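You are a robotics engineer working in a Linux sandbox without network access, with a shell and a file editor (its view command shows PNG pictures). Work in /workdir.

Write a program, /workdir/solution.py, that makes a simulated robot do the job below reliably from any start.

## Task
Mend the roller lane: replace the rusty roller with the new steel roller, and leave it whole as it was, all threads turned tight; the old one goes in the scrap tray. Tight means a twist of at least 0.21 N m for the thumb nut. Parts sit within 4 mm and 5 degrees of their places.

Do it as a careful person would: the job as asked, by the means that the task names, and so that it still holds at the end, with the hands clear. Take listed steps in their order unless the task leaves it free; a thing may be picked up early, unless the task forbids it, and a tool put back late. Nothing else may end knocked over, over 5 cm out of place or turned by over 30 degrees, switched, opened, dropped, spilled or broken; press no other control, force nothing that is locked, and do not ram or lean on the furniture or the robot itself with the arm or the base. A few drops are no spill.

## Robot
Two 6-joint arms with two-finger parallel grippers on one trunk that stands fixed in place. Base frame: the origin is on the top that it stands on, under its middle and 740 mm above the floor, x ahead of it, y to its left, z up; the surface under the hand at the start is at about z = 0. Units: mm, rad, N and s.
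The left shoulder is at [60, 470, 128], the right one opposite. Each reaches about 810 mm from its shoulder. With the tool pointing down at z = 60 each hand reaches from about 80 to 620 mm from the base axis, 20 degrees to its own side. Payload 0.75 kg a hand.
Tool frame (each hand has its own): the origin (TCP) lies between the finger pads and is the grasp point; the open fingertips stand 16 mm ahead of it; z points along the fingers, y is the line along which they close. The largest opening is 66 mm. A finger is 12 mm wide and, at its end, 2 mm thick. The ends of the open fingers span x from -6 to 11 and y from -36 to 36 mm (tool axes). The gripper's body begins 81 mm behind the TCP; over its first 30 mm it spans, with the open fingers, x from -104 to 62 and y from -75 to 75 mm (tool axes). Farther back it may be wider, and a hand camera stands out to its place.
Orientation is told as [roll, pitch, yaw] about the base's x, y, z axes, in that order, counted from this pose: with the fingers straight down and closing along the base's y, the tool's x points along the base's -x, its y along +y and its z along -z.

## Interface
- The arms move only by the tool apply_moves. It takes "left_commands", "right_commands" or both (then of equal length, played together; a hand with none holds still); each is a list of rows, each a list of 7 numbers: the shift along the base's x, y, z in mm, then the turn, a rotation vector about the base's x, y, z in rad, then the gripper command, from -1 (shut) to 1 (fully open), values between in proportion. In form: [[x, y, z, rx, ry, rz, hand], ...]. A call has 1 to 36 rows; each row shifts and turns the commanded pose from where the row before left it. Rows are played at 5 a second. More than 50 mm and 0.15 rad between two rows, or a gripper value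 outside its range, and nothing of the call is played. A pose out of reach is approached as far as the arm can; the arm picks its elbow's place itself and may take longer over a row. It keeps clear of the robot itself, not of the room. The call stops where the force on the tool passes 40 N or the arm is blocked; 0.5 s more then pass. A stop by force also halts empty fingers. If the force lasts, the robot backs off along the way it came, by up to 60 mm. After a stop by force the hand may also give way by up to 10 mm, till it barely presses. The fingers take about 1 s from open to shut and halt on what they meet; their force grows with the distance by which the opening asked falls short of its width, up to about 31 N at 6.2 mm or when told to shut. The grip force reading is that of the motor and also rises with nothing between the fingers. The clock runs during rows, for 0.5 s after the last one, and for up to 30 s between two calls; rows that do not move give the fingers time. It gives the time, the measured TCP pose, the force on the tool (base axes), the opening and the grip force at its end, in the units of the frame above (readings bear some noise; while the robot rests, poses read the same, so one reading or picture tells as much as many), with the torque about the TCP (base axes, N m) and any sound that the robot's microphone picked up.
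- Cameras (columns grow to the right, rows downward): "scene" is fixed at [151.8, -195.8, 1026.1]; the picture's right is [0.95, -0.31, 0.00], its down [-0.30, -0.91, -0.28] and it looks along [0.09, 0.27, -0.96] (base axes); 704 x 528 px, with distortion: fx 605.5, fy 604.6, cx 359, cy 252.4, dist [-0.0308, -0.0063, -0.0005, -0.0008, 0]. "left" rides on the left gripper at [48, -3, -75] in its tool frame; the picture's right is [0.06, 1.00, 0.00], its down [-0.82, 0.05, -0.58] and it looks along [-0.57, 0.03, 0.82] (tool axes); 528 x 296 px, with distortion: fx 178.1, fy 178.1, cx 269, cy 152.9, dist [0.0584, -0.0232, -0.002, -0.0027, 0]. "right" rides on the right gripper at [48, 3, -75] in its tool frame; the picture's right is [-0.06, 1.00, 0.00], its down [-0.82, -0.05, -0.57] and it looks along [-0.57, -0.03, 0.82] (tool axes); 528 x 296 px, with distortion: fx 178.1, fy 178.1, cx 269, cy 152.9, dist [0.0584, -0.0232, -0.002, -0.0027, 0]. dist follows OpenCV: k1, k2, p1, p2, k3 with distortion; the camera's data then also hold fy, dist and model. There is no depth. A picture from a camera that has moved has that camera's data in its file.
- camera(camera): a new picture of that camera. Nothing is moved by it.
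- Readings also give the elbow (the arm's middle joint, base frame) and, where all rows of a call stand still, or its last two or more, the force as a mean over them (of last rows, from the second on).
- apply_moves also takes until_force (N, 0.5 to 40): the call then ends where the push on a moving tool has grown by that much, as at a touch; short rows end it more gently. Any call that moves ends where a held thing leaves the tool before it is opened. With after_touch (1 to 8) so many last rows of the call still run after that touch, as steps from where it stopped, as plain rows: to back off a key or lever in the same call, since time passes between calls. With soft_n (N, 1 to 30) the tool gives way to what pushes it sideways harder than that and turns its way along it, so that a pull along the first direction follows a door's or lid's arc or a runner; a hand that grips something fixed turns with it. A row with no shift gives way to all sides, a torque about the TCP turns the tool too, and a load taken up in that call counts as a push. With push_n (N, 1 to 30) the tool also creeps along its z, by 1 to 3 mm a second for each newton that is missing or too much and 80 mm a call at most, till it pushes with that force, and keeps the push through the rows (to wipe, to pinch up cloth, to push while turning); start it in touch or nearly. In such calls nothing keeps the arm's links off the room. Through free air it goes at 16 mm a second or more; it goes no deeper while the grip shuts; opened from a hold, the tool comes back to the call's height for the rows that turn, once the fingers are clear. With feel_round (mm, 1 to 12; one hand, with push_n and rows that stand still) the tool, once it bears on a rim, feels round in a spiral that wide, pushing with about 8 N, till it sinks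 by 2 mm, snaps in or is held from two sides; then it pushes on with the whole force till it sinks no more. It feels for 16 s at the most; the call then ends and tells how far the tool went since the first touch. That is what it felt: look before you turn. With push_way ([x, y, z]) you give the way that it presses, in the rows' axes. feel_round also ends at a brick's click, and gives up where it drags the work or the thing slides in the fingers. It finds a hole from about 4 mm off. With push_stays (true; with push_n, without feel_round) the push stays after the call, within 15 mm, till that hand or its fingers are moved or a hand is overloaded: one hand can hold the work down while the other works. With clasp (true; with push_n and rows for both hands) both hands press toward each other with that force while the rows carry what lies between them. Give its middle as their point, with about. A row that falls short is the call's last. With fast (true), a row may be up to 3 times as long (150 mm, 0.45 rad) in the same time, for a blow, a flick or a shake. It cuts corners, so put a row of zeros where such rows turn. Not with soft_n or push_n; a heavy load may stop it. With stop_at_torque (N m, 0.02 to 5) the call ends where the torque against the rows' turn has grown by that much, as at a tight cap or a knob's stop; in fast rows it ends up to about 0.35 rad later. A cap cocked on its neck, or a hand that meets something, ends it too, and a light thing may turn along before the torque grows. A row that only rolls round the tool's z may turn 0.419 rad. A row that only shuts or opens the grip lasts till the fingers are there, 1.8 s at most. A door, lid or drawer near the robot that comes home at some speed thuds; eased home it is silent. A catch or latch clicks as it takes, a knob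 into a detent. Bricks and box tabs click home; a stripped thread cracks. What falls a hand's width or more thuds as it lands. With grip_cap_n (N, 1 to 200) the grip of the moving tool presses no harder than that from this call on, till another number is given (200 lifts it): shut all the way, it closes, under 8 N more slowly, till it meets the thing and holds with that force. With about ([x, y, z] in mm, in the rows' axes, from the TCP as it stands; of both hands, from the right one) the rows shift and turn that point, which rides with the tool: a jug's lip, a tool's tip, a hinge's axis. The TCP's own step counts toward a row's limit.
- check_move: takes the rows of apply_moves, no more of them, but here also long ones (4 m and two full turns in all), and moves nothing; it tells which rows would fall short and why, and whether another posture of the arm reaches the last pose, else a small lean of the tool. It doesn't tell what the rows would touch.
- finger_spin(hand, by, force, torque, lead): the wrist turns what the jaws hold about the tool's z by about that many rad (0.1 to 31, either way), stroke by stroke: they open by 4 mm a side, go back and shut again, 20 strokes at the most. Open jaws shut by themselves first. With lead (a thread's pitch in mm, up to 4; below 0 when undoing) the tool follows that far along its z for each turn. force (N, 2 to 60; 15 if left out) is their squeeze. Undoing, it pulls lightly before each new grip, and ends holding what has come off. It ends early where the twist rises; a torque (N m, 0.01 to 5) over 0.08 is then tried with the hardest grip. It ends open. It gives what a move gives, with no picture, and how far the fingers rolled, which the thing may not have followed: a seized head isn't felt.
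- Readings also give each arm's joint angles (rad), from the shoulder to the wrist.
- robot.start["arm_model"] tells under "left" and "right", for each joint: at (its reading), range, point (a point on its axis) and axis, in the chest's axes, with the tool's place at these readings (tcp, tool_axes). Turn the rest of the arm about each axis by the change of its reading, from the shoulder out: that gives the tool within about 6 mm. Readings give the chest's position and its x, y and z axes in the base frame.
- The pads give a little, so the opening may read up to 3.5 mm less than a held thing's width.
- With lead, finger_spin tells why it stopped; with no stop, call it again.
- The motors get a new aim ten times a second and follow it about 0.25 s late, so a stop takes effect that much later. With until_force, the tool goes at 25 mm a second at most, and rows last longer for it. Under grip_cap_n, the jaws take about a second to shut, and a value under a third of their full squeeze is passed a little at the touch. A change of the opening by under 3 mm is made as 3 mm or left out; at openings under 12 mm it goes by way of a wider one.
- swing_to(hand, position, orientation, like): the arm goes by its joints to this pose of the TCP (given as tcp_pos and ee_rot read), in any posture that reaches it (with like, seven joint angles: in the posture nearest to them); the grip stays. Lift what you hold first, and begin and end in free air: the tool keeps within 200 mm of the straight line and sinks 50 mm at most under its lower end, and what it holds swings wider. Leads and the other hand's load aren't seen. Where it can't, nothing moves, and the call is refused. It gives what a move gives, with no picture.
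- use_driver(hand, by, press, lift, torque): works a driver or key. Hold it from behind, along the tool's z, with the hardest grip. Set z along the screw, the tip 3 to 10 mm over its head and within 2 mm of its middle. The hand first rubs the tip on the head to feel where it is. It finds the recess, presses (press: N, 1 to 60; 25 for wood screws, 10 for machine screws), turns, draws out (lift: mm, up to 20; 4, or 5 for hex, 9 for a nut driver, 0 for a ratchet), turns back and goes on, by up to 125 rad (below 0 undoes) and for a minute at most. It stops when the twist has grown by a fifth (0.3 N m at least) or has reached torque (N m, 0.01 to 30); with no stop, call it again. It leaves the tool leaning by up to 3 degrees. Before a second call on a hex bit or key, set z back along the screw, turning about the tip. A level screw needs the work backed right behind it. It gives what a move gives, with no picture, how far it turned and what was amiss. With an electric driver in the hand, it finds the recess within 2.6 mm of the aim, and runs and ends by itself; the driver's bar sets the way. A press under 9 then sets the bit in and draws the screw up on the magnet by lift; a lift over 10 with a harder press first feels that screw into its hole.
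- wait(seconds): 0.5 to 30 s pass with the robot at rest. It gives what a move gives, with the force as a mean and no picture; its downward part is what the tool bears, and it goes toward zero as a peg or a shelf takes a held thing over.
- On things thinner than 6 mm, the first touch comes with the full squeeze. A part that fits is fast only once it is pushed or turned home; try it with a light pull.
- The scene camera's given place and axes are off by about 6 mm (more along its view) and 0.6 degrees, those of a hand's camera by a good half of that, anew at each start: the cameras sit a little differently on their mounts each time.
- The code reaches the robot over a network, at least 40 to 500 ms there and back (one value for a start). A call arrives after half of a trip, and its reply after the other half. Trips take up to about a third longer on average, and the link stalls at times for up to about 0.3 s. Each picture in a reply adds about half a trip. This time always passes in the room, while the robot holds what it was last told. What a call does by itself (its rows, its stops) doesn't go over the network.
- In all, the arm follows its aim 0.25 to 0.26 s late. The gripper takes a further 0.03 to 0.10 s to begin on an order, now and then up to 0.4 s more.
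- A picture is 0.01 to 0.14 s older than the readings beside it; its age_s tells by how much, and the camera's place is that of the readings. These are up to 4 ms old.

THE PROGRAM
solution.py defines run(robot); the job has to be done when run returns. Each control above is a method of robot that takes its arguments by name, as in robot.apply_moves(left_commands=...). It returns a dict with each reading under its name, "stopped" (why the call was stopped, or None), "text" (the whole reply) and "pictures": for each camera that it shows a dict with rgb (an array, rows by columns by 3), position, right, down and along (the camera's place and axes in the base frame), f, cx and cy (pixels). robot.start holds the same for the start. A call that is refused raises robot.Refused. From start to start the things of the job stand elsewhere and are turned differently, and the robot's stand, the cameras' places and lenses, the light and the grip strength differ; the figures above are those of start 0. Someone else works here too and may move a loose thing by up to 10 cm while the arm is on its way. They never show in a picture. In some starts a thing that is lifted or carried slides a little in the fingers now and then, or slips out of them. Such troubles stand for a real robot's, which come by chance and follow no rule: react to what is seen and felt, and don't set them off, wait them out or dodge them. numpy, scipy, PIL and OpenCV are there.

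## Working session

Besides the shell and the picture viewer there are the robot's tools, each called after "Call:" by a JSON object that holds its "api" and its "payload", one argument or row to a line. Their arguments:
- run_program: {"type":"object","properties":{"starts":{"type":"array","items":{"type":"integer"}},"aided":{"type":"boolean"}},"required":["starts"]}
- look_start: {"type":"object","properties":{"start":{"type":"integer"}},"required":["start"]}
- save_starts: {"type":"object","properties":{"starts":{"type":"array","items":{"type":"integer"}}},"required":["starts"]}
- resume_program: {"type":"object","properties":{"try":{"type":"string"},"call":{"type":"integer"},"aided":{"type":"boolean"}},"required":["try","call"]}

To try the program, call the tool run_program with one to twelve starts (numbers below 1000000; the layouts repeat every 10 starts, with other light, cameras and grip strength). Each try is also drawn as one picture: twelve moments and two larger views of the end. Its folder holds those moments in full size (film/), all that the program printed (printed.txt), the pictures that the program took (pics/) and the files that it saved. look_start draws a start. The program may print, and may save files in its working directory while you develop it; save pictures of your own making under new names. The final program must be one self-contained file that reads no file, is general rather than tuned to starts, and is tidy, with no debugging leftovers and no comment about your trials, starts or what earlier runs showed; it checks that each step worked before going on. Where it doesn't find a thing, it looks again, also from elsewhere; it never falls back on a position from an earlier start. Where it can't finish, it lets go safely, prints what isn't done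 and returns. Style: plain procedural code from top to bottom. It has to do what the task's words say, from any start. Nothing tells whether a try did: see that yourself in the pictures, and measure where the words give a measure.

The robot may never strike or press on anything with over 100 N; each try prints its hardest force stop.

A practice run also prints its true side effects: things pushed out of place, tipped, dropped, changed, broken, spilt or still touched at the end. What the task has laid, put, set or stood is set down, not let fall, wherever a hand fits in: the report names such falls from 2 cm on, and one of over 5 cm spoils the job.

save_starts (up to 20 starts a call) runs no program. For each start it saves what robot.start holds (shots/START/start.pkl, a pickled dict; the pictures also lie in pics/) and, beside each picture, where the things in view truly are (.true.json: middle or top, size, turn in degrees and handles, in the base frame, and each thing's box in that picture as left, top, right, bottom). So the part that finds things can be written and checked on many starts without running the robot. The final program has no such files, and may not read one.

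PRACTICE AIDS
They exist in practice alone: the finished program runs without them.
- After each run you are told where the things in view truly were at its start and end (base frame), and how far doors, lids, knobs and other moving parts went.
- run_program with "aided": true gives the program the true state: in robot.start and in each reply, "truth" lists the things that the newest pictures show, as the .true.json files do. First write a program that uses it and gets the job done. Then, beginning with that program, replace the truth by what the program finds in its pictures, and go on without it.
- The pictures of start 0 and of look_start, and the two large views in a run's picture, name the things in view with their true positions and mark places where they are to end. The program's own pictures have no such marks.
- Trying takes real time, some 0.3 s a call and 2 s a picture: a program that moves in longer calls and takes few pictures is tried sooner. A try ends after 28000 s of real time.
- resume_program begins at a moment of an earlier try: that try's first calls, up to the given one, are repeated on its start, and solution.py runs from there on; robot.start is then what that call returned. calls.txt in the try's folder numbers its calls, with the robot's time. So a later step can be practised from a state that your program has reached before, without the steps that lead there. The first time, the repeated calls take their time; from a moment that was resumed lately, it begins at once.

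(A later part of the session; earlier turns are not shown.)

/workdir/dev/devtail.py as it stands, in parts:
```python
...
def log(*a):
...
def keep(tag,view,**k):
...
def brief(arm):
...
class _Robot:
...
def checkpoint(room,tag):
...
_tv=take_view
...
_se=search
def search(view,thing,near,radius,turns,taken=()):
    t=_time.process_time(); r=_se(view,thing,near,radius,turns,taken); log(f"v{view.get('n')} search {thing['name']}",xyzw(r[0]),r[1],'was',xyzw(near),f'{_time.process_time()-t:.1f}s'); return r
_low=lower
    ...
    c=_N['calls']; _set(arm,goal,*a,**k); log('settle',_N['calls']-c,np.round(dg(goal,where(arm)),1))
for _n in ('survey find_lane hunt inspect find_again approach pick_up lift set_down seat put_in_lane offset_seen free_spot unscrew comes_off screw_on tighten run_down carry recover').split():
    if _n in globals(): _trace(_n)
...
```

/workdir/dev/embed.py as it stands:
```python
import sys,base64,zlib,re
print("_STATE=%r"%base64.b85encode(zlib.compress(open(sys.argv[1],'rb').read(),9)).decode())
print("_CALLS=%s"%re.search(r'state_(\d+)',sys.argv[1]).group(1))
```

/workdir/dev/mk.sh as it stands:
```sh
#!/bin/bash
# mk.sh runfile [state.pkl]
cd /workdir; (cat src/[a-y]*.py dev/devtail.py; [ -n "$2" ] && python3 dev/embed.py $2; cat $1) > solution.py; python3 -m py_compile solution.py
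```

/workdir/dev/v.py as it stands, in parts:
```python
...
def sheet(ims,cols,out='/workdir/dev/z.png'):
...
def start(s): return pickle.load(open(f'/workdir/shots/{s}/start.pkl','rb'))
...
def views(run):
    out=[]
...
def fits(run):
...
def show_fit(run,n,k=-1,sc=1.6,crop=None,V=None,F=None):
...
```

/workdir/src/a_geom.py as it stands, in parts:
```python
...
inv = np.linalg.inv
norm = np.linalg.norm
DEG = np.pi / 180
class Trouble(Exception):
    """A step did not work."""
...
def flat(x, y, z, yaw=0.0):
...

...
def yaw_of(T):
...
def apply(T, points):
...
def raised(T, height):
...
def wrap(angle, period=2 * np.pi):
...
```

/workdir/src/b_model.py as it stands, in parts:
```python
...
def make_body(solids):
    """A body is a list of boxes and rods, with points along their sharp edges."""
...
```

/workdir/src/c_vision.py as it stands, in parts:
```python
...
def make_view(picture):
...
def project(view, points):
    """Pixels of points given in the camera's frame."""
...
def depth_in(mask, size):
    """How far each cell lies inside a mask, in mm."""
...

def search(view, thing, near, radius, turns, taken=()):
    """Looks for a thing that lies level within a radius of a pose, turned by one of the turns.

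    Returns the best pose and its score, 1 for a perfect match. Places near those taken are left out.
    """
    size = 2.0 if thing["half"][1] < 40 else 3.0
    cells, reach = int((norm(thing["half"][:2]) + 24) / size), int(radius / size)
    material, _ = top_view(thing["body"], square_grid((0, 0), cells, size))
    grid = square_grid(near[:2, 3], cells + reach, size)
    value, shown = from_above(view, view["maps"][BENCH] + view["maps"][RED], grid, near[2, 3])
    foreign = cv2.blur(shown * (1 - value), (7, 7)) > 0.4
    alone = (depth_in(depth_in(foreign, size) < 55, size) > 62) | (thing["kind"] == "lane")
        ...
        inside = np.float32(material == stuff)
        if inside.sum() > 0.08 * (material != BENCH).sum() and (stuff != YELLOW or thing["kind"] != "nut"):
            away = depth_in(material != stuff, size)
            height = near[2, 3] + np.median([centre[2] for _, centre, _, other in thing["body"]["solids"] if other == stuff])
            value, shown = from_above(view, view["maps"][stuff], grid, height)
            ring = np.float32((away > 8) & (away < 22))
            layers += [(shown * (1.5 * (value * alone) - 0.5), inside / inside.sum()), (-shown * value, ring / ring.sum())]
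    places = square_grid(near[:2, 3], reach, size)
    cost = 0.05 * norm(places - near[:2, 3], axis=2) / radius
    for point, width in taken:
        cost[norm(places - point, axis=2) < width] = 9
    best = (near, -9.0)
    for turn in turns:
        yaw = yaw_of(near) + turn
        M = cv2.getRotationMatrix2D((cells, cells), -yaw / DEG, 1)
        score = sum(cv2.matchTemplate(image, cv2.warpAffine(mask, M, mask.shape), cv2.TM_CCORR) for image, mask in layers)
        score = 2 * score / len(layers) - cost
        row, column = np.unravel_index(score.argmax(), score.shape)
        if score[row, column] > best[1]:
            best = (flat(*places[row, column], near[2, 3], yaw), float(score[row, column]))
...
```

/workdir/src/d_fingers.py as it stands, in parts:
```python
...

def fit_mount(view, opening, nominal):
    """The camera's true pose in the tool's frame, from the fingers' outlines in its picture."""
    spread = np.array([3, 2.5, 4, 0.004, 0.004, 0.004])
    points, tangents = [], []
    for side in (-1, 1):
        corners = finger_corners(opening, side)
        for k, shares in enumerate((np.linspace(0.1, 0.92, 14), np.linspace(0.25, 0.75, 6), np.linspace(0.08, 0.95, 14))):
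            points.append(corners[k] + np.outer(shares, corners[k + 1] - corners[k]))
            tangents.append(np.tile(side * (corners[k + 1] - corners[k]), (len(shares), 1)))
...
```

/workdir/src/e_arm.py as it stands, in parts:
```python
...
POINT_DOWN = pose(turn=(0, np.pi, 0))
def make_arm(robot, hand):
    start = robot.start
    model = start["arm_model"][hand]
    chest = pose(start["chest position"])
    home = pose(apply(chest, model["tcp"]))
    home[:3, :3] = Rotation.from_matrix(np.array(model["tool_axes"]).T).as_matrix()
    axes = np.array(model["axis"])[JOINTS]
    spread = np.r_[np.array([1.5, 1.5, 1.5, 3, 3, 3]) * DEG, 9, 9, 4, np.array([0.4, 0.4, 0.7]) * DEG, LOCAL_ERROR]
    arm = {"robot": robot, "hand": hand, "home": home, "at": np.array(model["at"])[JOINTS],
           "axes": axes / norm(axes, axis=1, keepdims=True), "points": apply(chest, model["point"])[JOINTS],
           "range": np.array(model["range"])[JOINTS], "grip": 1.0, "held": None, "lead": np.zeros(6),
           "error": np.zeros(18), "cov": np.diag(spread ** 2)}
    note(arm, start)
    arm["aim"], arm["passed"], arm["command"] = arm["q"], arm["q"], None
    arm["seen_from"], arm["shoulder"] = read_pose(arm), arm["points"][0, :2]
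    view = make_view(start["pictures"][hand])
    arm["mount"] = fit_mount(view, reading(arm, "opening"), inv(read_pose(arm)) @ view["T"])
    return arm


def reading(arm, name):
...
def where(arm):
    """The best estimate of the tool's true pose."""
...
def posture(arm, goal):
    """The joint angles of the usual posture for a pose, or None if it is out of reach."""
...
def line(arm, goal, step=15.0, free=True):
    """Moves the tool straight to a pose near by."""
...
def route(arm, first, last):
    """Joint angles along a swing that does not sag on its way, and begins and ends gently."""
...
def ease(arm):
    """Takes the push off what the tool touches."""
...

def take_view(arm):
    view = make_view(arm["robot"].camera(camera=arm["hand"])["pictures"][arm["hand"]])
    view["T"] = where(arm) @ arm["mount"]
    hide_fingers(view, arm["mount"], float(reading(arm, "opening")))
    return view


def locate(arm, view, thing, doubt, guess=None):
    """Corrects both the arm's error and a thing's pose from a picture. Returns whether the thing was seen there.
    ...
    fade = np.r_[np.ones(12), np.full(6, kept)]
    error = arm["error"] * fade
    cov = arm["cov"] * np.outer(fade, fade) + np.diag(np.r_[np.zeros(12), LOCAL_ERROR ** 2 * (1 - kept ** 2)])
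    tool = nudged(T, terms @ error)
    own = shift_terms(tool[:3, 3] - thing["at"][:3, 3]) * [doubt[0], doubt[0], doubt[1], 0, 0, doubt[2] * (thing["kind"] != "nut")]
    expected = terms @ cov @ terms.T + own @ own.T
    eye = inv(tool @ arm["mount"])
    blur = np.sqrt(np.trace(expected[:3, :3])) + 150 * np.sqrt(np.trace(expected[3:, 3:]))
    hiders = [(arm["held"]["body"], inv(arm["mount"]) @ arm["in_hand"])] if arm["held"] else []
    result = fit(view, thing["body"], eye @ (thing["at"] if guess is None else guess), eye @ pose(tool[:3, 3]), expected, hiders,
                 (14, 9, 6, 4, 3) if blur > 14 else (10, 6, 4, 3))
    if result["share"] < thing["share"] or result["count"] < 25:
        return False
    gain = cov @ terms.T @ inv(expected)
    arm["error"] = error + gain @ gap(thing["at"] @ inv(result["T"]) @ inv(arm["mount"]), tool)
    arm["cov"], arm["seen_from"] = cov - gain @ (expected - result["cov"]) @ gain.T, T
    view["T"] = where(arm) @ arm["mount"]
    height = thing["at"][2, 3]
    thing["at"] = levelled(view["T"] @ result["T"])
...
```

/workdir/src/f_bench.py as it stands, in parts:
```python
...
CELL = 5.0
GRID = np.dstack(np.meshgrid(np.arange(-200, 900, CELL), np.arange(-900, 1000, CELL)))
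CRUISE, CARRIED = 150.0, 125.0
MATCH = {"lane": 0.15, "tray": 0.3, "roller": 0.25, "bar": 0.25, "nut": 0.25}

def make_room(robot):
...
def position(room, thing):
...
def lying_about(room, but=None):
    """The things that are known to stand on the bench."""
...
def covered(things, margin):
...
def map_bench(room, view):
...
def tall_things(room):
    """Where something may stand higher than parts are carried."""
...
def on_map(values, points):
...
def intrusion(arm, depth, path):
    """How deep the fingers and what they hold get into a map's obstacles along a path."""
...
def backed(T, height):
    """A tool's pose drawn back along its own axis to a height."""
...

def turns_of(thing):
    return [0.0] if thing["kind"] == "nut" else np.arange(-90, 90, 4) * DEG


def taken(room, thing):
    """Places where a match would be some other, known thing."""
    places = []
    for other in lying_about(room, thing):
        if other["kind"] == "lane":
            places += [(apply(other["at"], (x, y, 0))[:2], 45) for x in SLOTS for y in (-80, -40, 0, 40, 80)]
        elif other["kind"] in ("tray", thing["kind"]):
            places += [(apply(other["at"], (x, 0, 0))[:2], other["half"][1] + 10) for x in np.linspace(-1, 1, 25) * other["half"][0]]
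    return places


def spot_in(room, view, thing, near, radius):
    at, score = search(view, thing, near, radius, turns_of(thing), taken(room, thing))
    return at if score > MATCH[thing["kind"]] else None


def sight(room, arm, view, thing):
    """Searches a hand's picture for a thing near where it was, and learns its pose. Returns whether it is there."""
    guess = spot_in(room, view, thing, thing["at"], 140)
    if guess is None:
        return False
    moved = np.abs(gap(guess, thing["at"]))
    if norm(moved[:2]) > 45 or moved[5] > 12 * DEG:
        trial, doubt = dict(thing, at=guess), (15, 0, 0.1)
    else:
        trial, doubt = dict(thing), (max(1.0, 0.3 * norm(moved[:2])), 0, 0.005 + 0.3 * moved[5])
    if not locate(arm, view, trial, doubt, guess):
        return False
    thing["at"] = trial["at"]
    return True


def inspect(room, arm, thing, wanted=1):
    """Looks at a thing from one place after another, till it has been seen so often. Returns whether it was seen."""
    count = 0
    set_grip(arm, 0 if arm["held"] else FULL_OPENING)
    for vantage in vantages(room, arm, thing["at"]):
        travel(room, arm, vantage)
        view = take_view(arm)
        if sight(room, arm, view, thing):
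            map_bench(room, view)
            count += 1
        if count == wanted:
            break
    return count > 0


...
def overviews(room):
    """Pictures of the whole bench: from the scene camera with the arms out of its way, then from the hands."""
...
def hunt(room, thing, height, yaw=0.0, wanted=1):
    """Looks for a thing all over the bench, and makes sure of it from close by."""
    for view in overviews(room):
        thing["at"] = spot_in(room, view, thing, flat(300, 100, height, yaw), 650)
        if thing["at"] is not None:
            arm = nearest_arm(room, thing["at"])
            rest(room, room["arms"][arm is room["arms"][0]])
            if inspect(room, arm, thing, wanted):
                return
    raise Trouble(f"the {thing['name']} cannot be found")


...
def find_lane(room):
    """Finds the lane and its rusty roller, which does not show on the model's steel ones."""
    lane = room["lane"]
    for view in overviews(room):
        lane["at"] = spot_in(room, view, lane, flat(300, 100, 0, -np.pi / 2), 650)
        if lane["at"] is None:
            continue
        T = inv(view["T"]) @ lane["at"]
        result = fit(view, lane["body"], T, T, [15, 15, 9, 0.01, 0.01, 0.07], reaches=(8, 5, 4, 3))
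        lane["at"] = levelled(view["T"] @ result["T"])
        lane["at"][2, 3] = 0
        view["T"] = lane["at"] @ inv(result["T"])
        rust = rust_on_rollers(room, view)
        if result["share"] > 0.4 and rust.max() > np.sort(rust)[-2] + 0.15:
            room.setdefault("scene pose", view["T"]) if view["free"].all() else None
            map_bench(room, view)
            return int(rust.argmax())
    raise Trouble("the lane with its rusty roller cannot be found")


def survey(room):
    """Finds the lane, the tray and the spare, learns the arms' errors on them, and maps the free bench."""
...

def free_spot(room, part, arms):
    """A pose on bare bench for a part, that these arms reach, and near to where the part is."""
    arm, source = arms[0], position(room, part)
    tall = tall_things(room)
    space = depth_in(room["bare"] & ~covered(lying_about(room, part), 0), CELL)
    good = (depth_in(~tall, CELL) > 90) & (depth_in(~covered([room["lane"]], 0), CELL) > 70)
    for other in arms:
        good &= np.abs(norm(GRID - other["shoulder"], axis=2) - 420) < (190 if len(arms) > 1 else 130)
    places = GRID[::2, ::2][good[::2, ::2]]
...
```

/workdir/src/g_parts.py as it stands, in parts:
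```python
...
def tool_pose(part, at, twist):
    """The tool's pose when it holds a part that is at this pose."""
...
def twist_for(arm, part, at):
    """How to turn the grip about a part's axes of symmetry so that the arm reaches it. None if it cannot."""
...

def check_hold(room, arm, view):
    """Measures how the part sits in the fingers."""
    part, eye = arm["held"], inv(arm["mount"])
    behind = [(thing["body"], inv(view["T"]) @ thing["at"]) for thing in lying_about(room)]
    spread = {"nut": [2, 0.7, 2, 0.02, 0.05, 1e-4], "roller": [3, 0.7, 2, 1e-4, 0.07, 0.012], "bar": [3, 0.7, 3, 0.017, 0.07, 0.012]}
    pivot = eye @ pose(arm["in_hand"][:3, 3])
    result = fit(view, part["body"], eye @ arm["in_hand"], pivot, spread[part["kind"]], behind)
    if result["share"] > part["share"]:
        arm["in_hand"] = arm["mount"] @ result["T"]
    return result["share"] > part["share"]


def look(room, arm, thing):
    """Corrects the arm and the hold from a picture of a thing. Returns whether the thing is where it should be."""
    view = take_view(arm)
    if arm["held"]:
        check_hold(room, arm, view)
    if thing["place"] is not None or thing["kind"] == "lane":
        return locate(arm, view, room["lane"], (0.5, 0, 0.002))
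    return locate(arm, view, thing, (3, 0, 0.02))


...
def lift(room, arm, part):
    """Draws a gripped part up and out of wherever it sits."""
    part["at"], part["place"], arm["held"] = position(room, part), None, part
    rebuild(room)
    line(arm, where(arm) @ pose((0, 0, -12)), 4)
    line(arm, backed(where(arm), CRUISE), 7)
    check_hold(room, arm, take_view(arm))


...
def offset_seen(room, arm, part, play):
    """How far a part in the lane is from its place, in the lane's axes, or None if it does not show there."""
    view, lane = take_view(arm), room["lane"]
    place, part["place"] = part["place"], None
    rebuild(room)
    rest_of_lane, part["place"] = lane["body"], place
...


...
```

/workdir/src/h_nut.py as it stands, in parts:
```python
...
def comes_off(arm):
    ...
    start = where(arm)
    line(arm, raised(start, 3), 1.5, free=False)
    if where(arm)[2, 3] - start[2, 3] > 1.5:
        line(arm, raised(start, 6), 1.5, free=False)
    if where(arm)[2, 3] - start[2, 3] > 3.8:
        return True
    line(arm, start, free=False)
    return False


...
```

View /workdir/runs/015_start9/film.png

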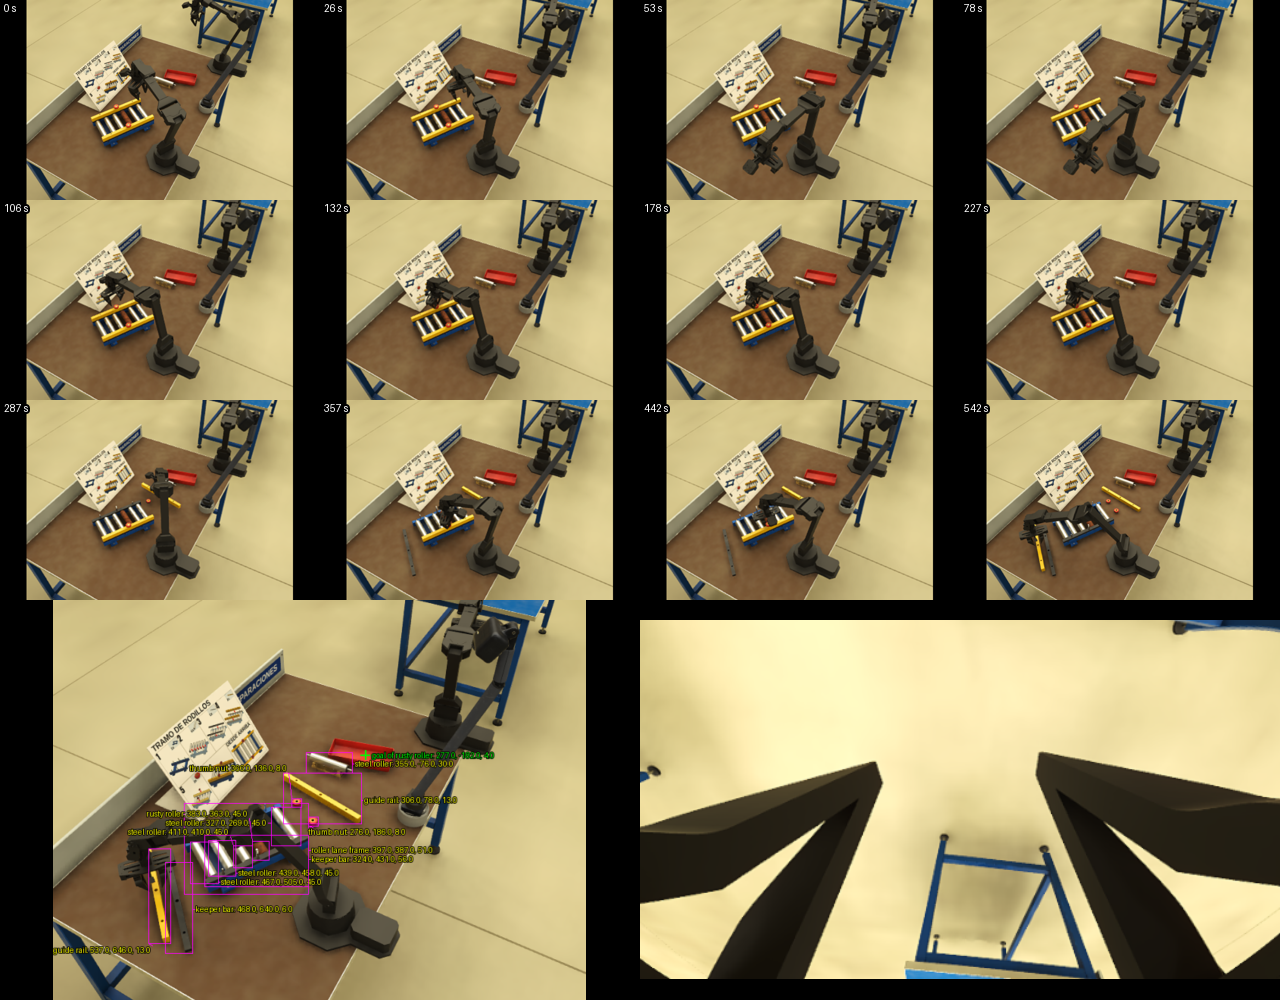

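```bash
cd /workdir && cat >> dev/v.py <<'EOF'

def load_state(path):
    import io
    class U(pickle.Unpickler):
        def persistent_load(s,p): return make_body(pickle.loads(p[1]))
    room=U(open(path,'rb')).load()
    room['worker']=room['arms'][room['worker'].index(True)]
    return room
def map_picture(room,sc=2,text=''):
    im=np.zeros(GRID.shape[:2]+(3,),np.uint8)
    im[room['open']]=(60,60,60); im[room['bare']]=(60,110,150); im[tall_things(room)]//=2; im[tall_things(room),0]+=90
    for t in lying_about(room): im[covered([t],0)]={'lane':(255,120,0),'tray':(0,0,255),'bar':(0,255,255),'nut':(80,80,255)}.get(t['kind'],(220,220,220))
    im=cv2.resize(im,None,fx=sc,fy=sc,interpolation=cv2.INTER_NEAREST)
    for a in room['arms']:
        c=tuple(((a['shoulder']-GRID[0,0])/CELL*sc).astype(int))
        for r in (200,300,400,500): cv2.circle(im,c,int(r/CELL*sc),(0,160,0),1)
    im=np.ascontiguousarray(im.transpose(1,0,2)[::-1,::-1])
    cv2.putText(im,text,(4,im.shape[0]-6),0,0.5,(255,255,255),1)
    return im
EOF
cat > dev/z.py <<'EOF'
exec(open('dev/v.py').read())
sheet([map_picture(load_state(p),text=p) for p in ('runs/015_start9/state_403.pkl','runs/015_start0/state_454.pkl','runs/015_start7/state_34.pkl')],2)
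EOF
python3 dev/z.py
```

```text
(no output)
```

View /workdir/dev/z.png

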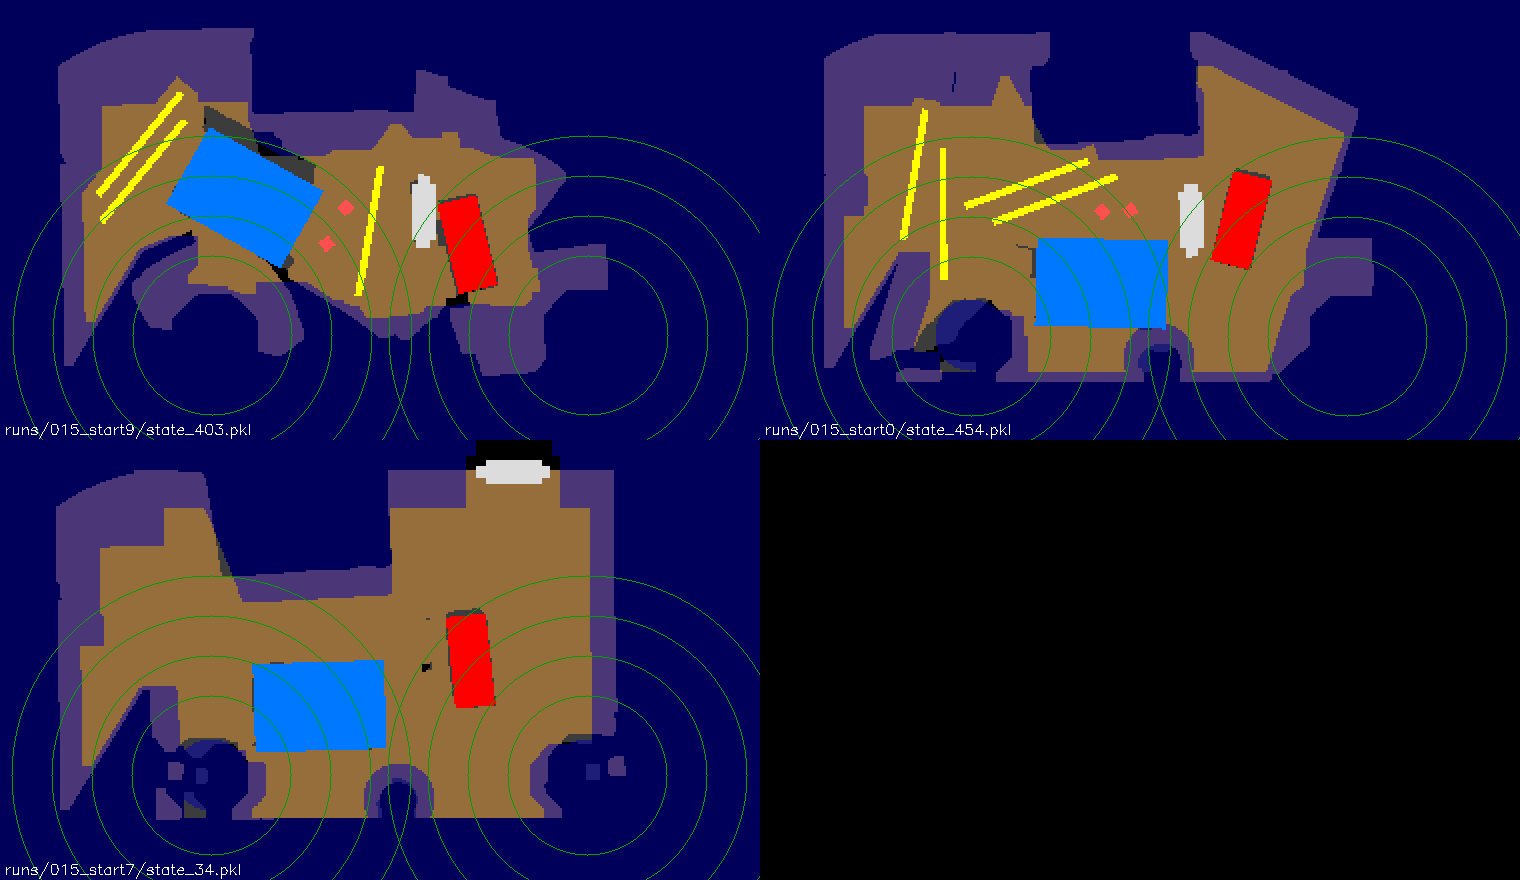

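```bash
cd /workdir && sed -n 1,40p runs/015_start7/log.txt | cut -c1-200; cat > dev/z.py <<'EOF'
exec(open('dev/v.py').read())
V=views('015_start7');F=fits('015_start7')
ims=[show_fit('',n,sc=1.3,V=V,F=F) for n in (11,12,13)]
V=views('015_start0');F=fits('015_start0')
ims+=[show_fit('',n,sc=1.3,V=V,F=F) for n in (80,98,12)]
sheet(ims,2)
EOF
python3 dev/z.py
```

```text
survey [c0]
  find_lane [c0]
    v0 search lane [231. 199.   0. -88.] 0.61 was [300. 100.   0. -90.] 1.4s
   -> 3
  inspect left lane 3 [c3]
    v1 search lane [216.2 180.8   0.  -82.8] 0.46 was [231.2 198.8   0.  -88.8] 0.7s
    v1 locate lane ok 0.81/537 at [205.2 201.1 198.1   1.4] corr [ 8.5  9.2 -1.1  2.9 -3.  -2.3] thing [ 0.4 -0.5  0.   0.7]
    v2 search lane [231.6 198.3   0.  -90.1] 0.43 was [231.6 198.3   0.  -88.1] 0.8s
    v2 locate lane ok 0.84/613 at [141.2 199.4 201.7  -0.4] corr [-1.2 -0.3  0.1 -0.1 -0.2 -0. ] thing [ 0. -0.  0. -0.]
    v3 search lane [231.6 195.3   0.  -90.1] 0.49 was [231.6 198.3   0.  -88.1] 0.7s
    v3 locate lane ok 0.76/557 at [ 267.   280.8  194.3 -115.1] corr [-0.9  0.2  0.1  0.3 -0.  -0. ] thing [ 0.1 -0.   0.  -0. ]
   -> True
  v4 locate lane ok 0.77/241 at [380.7 381.6 262.5 -15.1] corr [-0.1 -0.2  0.6 -0.  -0.1 -0. ] thing [-0.  0.  0. -0.]
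  v5 locate lane FAILED 0.00/0 at [371.6 583.4 260.9  20.1] corr [ 0.  0.  0. -0.  0. -0.] thing [ 0.  0.  0. -0.]
  v6 locate lane FAILED 0.00/0 at [249.4 740.2 259.7  54.9] corr [ 0.  0.  0.  0. -0. -0.] thing [ 0.  0.  0. -0.]
  hunt scrap tray 17.5 [c16]
    v7 search scrap tray [ 345.  -179.    17.5    6. ] 0.97 was [300.  100.   17.5   0. ] 0.6s
    inspect right scrap tray 3 [c18]
      v8 search scrap tray [ 336.  -182.    17.5    4. ] 0.92 was [ 345.  -179.    17.5    6. ] 0.1s
      v8 locate scrap tray ok 0.95/118 at [ 346.1 -203.4  197.9   95.8] corr [ 6.3  7.  -0.1 -0.5 -0.5  2.8] thing [-0.5 -0.4  0.  -0.2]
      v9 search scrap tray [ 344.5 -176.4   17.5    3.8] 0.72 was [ 344.5 -179.4   17.5    5.8] 0.1s
      v9 locate scrap tray ok 0.91/84 at [ 366.7 -267.4  200.2  102.8] corr [ 1.1 -4.2  0.2  0.6  0.5  0.4] thing [ 0.   0.2  0.  -0.2]
      v10 search scrap tray [ 347.6 -182.2   17.5    7.6] 0.72 was [ 344.6 -179.2   17.5    5.6] 0.1s
      v10 locate scrap tray ok 0.86/111 at [ 255.1 -162.5  197.5  -11.2] corr [-1.8  3.1  1.  -0.5 -0.8 -0.4] thing [ 0.1 -0.1  0.   0.4]
     -> True
  hunt new roller 30.0 [c25]
    v11 search new roller [ 818. -432.   30.  -90.] 0.56 was [300. 100.  30.   0.] 1.0s
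    inspect right new roller 1 [c27]
      v12 search new roller [ 710. -544.   30.   -8.] 0.08 was [ 818. -432.   30.  -90.] 0.1s
      v13 search new roller [ 830. -402.   30.  -72.] 0.12 was [ 818. -432.   30.  -90.] 0.1s
      v14 search new roller [ 814. -292.   30.  -92.] 0.5 was [ 818. -432.   30.  -90.] 0.1s
      v14 locate new roller ok 0.69/37 at [ 567.4 -389.4  204.1  -53.9] corr [-0.5 -0.9 -0.8  0.   0.2 -0.1] thing [4.  6.9 0.  1.8]
     -> True
CHECKPOINT 34 survey t 99.0 cpu 9
free_spot far thumb nut [c34]
 -> [400.  400.    8.2   0. ]
unscrew left far thumb nut [c34]
  approach left far thumb nut [c35]
    v15 locate lane ok 0.69/415 at [317.6 204.7 148.8 -46.7] corr [ 0.4 -0.5 -0.7 -0.1  0.  -0.1] thing [-0.  0.  0.  0.]
    v16 locate lane ok 0.72/431 at [318.1 201.1 144.  -46.3] corr [ 0.   0.2 -0.8  0.2 -0.   0. ] thing [ 0.  -0.1  0.  -0. ]
```

View /workdir/dev/z.png

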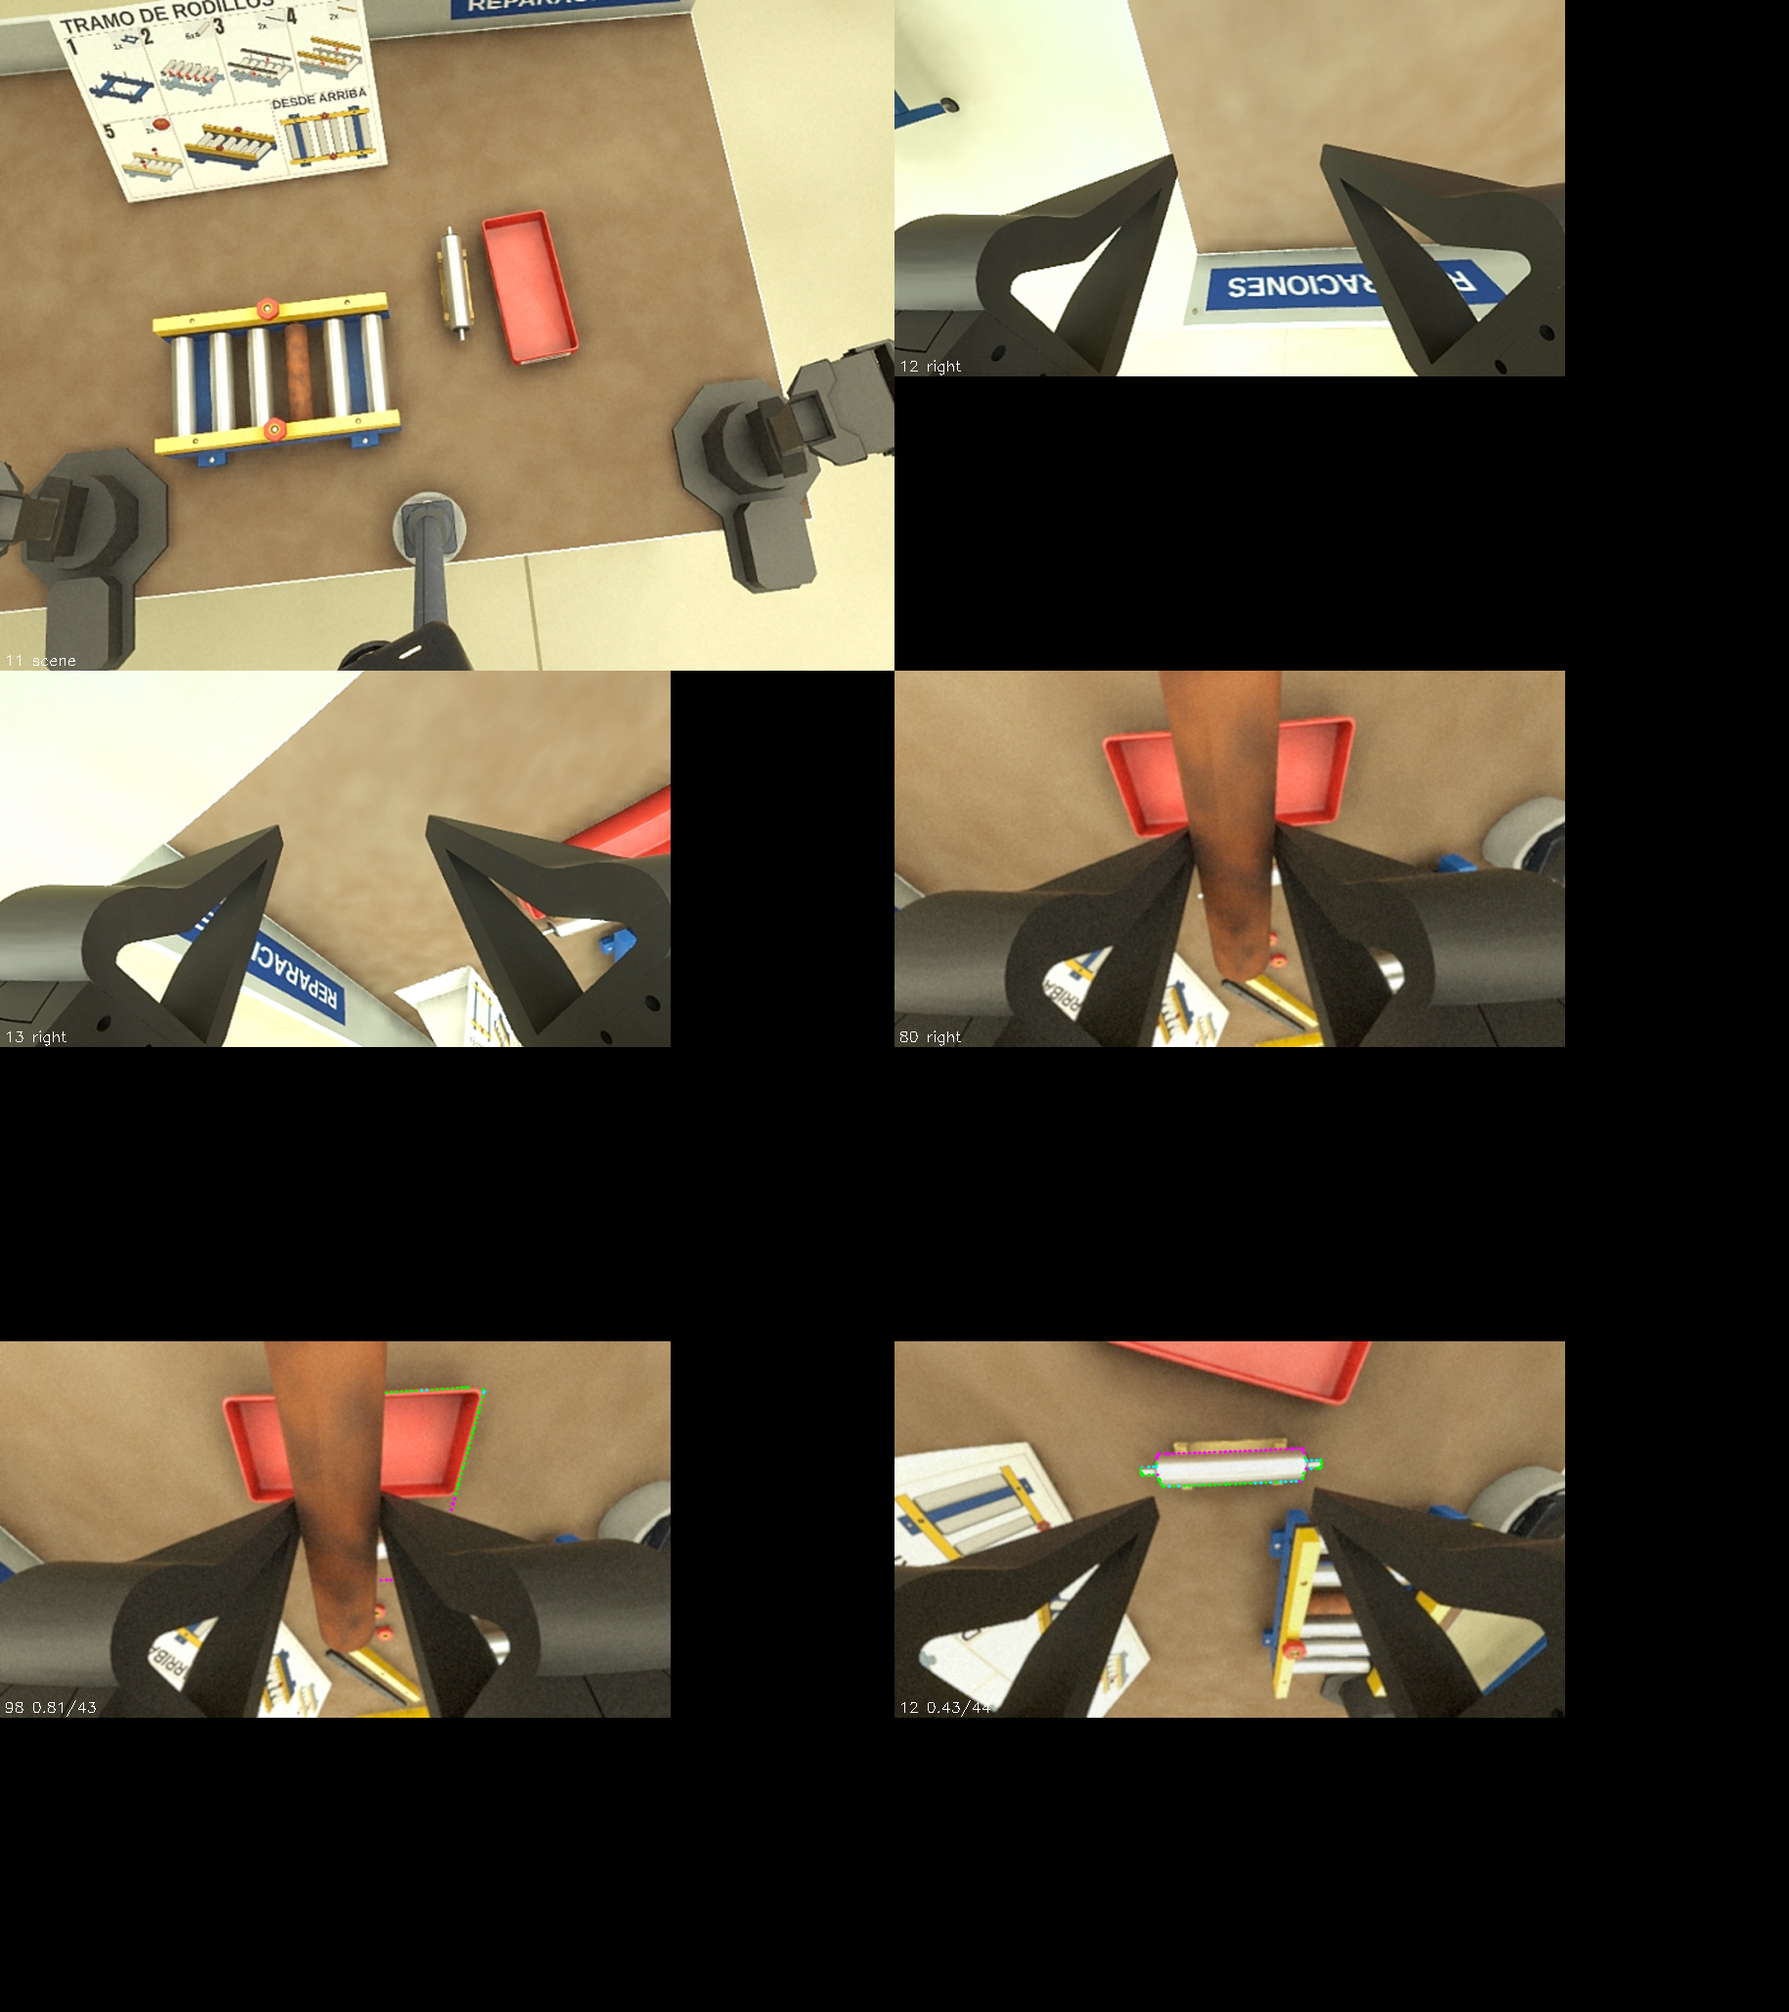

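```bash
cd /workdir && cp -r src dev/src_015 && python3 - <<'EOF'
import re
def sub(path,a,b,n=1):
    s=open(path).read(); assert s.count(a)>=1,(path,a); 
    if n==1: assert s.count(a)==1,(path,a,s.count(a))
    open(path,'w').write(s.replace(a,b))
# held part is measured and masked in take_view
sub('src/d_fingers.py','''def fit_mount(''','''def hide_body(view, body, T):
    seen = apply(T, body["points"])
    hull = cv2.convexHull(np.round(project(view, seen[seen[:, 2] > 20])).astype(np.int32))
    mask = cv2.fillConvexPoly(np.zeros(view["free"].shape, np.uint8), hull, 1)
    view["free"] &= cv2.dilate(mask, np.ones((3, 3), np.uint8)) == 0


def fit_mount(''')
sub('src/e_arm.py','''def take_view(arm):
    view = make_view(arm["robot"].camera(camera=arm["hand"])["pictures"][arm["hand"]])
    view["T"] = where(arm) @ arm["mount"]
    hide_fingers(view, arm["mount"], float(reading(arm, "opening")))
    return view


''','')
sub('src/e_arm.py','''    hiders = [(arm["held"]["body"], inv(arm["mount"]) @ arm["in_hand"])] if arm["held"] else []
''','')
sub('src/e_arm.py','''expected, hiders,
                 (14, 9''','''expected,
                 reaches=(14, 9''')
s=open('src/g_parts.py').read()
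a=s.index('def check_hold'); b=s.index('def look(')
ch=s[a:b]; open('src/g_parts.py','w').write(s[:a]+s[b:])
sub('src/f_bench.py','''def turns_of(thing):''',ch+'''def take_view(room, arm):
    """A hand's picture. What the hand holds is measured in it, and then left out like the fingers."""
    view = make_view(arm["robot"].camera(camera=arm["hand"])["pictures"][arm["hand"]])
    view["T"] = where(arm) @ arm["mount"]
    hide_fingers(view, arm["mount"], float(reading(arm, "opening")))
    if arm["held"]:
        check_hold(room, arm, view)
        hide_body(view, arm["held"]["body"], inv(arm["mount"]) @ arm["in_hand"])
    return view


def turns_of(thing):''')
sub('src/f_bench.py','take_view(arm)','take_view(room, arm)',0)
sub('src/g_parts.py','''    view = take_view(arm)
    if arm["held"]:
        check_hold(room, arm, view)
''','''    view = take_view(room, arm)
''')
sub('src/g_parts.py','check_hold(room, arm, take_view(arm))','take_view(room, arm)',0)
sub('src/g_parts.py','view, lane = take_view(arm), room["lane"]','view, lane = take_view(room, arm), room["lane"]')
# search only where allowed
sub('src/c_vision.py','def search(view, thing, near, radius, turns, taken=()):','def search(view, thing, near, radius, turns, barred):')
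sub('src/c_vision.py','Places near those taken are left out.','barred tells which places to leave out.')
sub('src/c_vision.py','''    cost = 0.05 * norm(places - near[:2, 3], axis=2) / radius
    for point, width in taken:
        cost[norm(places - point, axis=2) < width] = 9
''','''    cost = 0.05 * norm(places - near[:2, 3], axis=2) / radius + 9 * barred(places)
''')
s=open('src/f_bench.py').read()
a=s.index('def taken('); b=s.index('def sight(')
s=s[:a]+'''def spot_in(room, view, thing, near, radius):
    """Where a thing seems to be in a picture, within the arms' reach and not in some other thing's place. Or None."""
    barred = covered([other for other in lying_about(room, thing) if other["kind"] in ("lane", "tray", thing["kind"])], 10)
    barred |= np.all([norm(GRID - arm["shoulder"], axis=2) > 700 for arm in room["arms"]], 0)
    at, score = search(view, thing, near, radius, turns_of(thing), lambda places: on_map(barred, places))
    return at if score > MATCH[thing["kind"]] else None


'''+s[b:]
s=s.replace('''            room.setdefault("scene pose", view["T"]) if view["free"].all() else None
''','''            if view["free"].all():
                room["scene pose"] = view["T"]
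''').replace('"tray": 0.3,','"tray": 0.4,')
open('src/f_bench.py','w').write(s)
sub('src/h_nut.py','''    line(arm, raised(start, 3), 1.5, free=False)
    if where(arm)[2, 3] - start[2, 3] > 1.5:
        line(arm, raised(start, 6), 1.5, free=False)
    if where(arm)[2, 3] - start[2, 3] > 3.8:
        return True
    line(arm, start, free=False)
''','''    for asked in np.arange(2.5, 13, 2.5):
        line(arm, raised(start, asked), free=False)
        risen = where(arm)[2, 3] - start[2, 3]
        log('pull',asked,risen,brief(arm))
        if risen > 4.5:
            return True
        if asked - risen > 5.5 or reading(arm, "force")[2] < -13:
            break
    ease(arm)
''')
sub('dev/devtail.py','''def take_view(arm):
    v=_tv(arm); keep(arm['hand'],v,tool=where(arm),mount=arm['mount'],truth=_N['truth']); return v''','''_hf=hide_fingers
def hide_fingers(view,*a):
    _hf(view,*a); view['n']=_N['views']
def take_view(room,arm):
    v=_tv(room,arm); keep(arm['hand'],v,tool=where(arm),mount=arm['mount'],truth=_N['truth']); return v''')
sub('dev/devtail.py','''def search(view,thing,near,radius,turns,taken=()):
    t=_time.process_time(); r=_se(view,thing,near,radius,turns,taken);''','''def search(view,thing,near,*a):
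    t=_time.process_time(); r=_se(view,thing,near,*a);''')
EOF
grep -n "FAILED\|hold " runs/015_start0/log.txt runs/015_start9/log.txt | cut -c1-170 | head -50
```

```text
runs/015_start0/log.txt:14:  v5 locate lane FAILED 0.00/0 at [372.3 582.9 261.4  20.1] corr [ 0.  0.  0. -0. -0.  0.] thing [0. 0. 0. 0.]
runs/015_start0/log.txt:15:  v6 locate lane FAILED 0.00/0 at [247.9 740.4 258.8  55. ] corr [ 0.  0.  0.  0.  0. -0.] thing [0. 0. 0. 0.]
runs/015_start0/log.txt:119:    v26 hold ok 0.82/63 [-0.1  0.1  0.6  0.1  0.8 -0. ]
runs/015_start0/log.txt:121:  v27 hold ok 0.88/69 [-0.1  0.1  0.4  0.1  0.8  0. ]
runs/015_start0/log.txt:136:    v32 hold ok 0.99/158 [-0.1  0.1 -1.   0.  -0.   0.1]
runs/015_start0/log.txt:138:  v33 hold ok 0.96/151 [-0.4  0.1 -0.7  0.  -0.1  0.1]
runs/015_start0/log.txt:153:    v38 hold ok 0.94/146 [-1.2  0.1 -1.9 -0.3 -0.7  0.2]
runs/015_start0/log.txt:155:  v39 hold ok 0.92/141 [-1.6  0.1 -1.4 -0.3 -0.9  0.2]
runs/015_start0/log.txt:245:    v54 hold ok 0.82/62 [ 0.   0.1 -0.8  0.   0.5 -0. ]
runs/015_start0/log.txt:247:  v55 hold ok 0.95/72 [-0.1  0.1 -0.8  0.1  0.5  0. ]
runs/015_start0/log.txt:262:    v60 hold ok 0.99/156 [ 1.2  0.1 -1.7  0.  -0.3  0. ]
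runs/015_start0/log.txt:264:  v61 hold ok 1.00/158 [ 1.   0.1 -1.5  0.  -0.3  0. ]
runs/015_start0/log.txt:279:    v66 hold ok 0.91/138 [1.6 0.1 0.6 0.2 0.3 0.2]
runs/015_start0/log.txt:281:  v67 hold ok 0.93/141 [1.6 0.1 0.7 0.2 0.4 0.2]
runs/015_start0/log.txt:296:    v72 hold ok 0.96/109 [-0.9  0.1 -0.8  0.   0.7  0.4]
runs/015_start0/log.txt:298:  v73 hold ok 0.77/89 [-0.9  0.2 -0.4 -0.   0.5  0.4]
runs/015_start0/log.txt:315:    v79 hold ok 0.97/105 [-0.7 -0.1 -0.2 -0.  -0.7  0.2]
runs/015_start0/log.txt:347:  v99 hold ok 0.96/112 [-0.3 -0.  -0.3 -0.  -0.8  0.1]
runs/015_start9/log.txt:17:  v8 locate lane FAILED 0.54/14 at [249.8 739.3 258.2  54.9] corr [ 0.  0.  0. -0. -0. -0.] thing [0. 0. 0. 0.]
runs/015_start9/log.txt:32:      v14 locate new roller FAILED 0.28/31 at [366.4 -87.5 192.8  87.7] corr [ 0.  0.  0.  0. -0. -0.] thing [ 0.  0.  0. -0.]
runs/015_start9/log.txt:112:    v28 hold ok 0.88/72 [-0.6  0.1 -2.3 -0.   0.2  0. ]
runs/015_start9/log.txt:114:  v29 hold ok 0.89/79 [-1.   0.1 -2.3 -0.   0.2  0. ]
runs/015_start9/log.txt:129:    v34 hold ok 1.00/155 [ 1.3 -0.  -1.7 -0.1  0.1  0.1]
runs/015_start9/log.txt:131:  v35 hold ok 0.90/142 [ 1.4 -0.  -1.7 -0.1  0.1  0.1]
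runs/015_start9/log.txt:146:    v40 hold ok 0.92/142 [ 1.5 -0.  -0.9 -0.3  0.3 -0.1]
runs/015_start9/log.txt:148:  v41 hold ok 0.90/148 [ 1.5 -0.  -0.7 -0.3  0.2 -0.1]
runs/015_start9/log.txt:236:    v56 hold ok 0.89/70 [-0.7  0.1 -1.6  0.1  0.  -0. ]
runs/015_start9/log.txt:238:  v57 hold ok 0.89/67 [-0.6  0.  -2.   0.   0.4 -0. ]
runs/015_start9/log.txt:253:    v62 hold ok 0.99/151 [-0.6  0.  -0.9  0.2 -0.2  0. ]
runs/015_start9/log.txt:255:  v63 hold ok 0.99/157 [-0.5  0.  -0.9  0.2 -0.3 -0. ]
```

```bash
cd /workdir && python3 - <<'EOF'
s=open('src/f_bench.py').read()
a=s.index('def free_spot(')
s=s[:a]+'''def free_spot(room, part, arms, reserved, margin):
    """A pose on bare bench for a part, that these arms reach, and near to where the part is. Or None."""
    arm, source = arms[0], position(room, part)
    tall = tall_things(room)
    space = depth_in(room["bare"] & ~covered(lying_about(room, part) + reserved, 0), CELL)
    good = (depth_in(~tall, CELL) > 2 * margin) & (depth_in(~covered([room["lane"]], 0), CELL) > 25 + margin)
    for other in arms:
        good &= np.abs(norm(GRID - other["shoulder"], axis=2) - 410) < (200 if len(arms) > 1 else 145)
    places = GRID[::2, ::2][good[::2, ::2]]
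    start = posture(arm, backed(tool_pose(part, source, twist_for(arm, part, source)), CRUISE))
    out, source_out = places - arm["shoulder"], source[:2, 3] - arm["shoulder"]
    swing = np.arctan2(out[:, 1], out[:, 0]) - np.arctan2(source_out[1], source_out[0])
    choices = []
    for yaw in [0.0] if part["kind"] == "nut" else np.arange(0, 360, 10) * DEG:
        along = np.outer(np.linspace(-1, 1, 21) * max(part["half"][0] - part["half"][1] - 10, 0), [np.cos(yaw), np.sin(yaw)])
        clearance = on_map(space, places[:, None] + along).min(1) - part["half"][1]
        cost = norm(places - source[:2, 3], axis=1) + 50 * np.abs(wrap(yaw - yaw_of(source) - swing)) * (part["kind"] == "bar")
        for other in arms:
            cost += 2 * np.maximum(np.abs(norm(places - other["shoulder"], axis=1) - 390) - 80, 0)
        choices += [(cost[k], *places[k], yaw) for k in np.flatnonzero(clearance > margin)]
    depth, best = depth_in(tall, CELL), (np.inf, None)
    for cost, x, y, yaw in sorted(choices)[:900:3]:
        at = flat(x, y, part["half"][2], yaw)
        if cost > best[0]:
            break
        twists = [twist_for(other, part, at) for other in arms]
        if all(twist is not None for twist in twists):
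            loaded = dict(arm, held=part, in_hand=inv(part["hold"] @ POINT_DOWN))
            end = posture(arm, backed(tool_pose(part, at, twists[0]), CRUISE))
            excess = intrusion(loaded, depth, route(arm, start, end)) - intrusion(loaded, depth, [start])
            best = min(best, (cost + 10 * max(excess - 10, 0), at), key=lambda choice: choice[0])
    return best[1]


def share_bench(room, parts, arms):
    """Gives each of these parts a spot of its own, the long ones first, with as much room round them as there is."""
    for margin in (45, 37, 30, 24):
        reserved = []
        for part in sorted(parts, key=lambda part: -part["half"][0]):
            part["spot"] = free_spot(room, part, arms, reserved, margin)
            if part["spot"] is None:
                break
            reserved.append(dict(part, at=part["spot"]))
        else:
            return
    raise Trouble(f"there is no free place for the {part['name']}")
'''
s=s.replace('''    for view in overviews(room):
        thing["at"] = spot_in(room, view, thing, flat(300, 100, height, yaw), 650)''','''    for view in overviews(room):
        map_bench(room, view)
        thing["at"] = spot_in(room, view, thing, flat(300, 100, height, yaw), 650)''')
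open('src/f_bench.py','w').write(s)
s=open('dev/devtail.py').read()
s=s.replace("offset_seen free_spot unscrew","offset_seen share_bench unscrew")
open('dev/devtail.py','w').write(s)
EOF
cat > dev/x8.py <<'EOF'
def run(robot):
    robot=_Robot(robot); room=make_room(robot)
    try:
        survey(room); checkpoint(room,'survey')
    except Trouble as e: print(e)
    tr=robot.camera(camera='scene').get('truth',[])
    for key,name in (('lane','roller lane frame'),('tray','scrap tray'),('spare','steel roller')):
        for t in tr:
            if t['name']==name and 'centre' in t and (key!='spare' or t['centre'][2]<40) and room[key]['at'] is not None:
                print(key,np.round(room[key]['at'][:2,3]-t['centre'][:2],1),round(wrap(yaw_of(room[key]['at'])-t['yaw']*DEG,np.pi/2)/DEG,1),end='; ')
EOF
dev/mk.sh dev/x8.py
```

```text
(no output)
```

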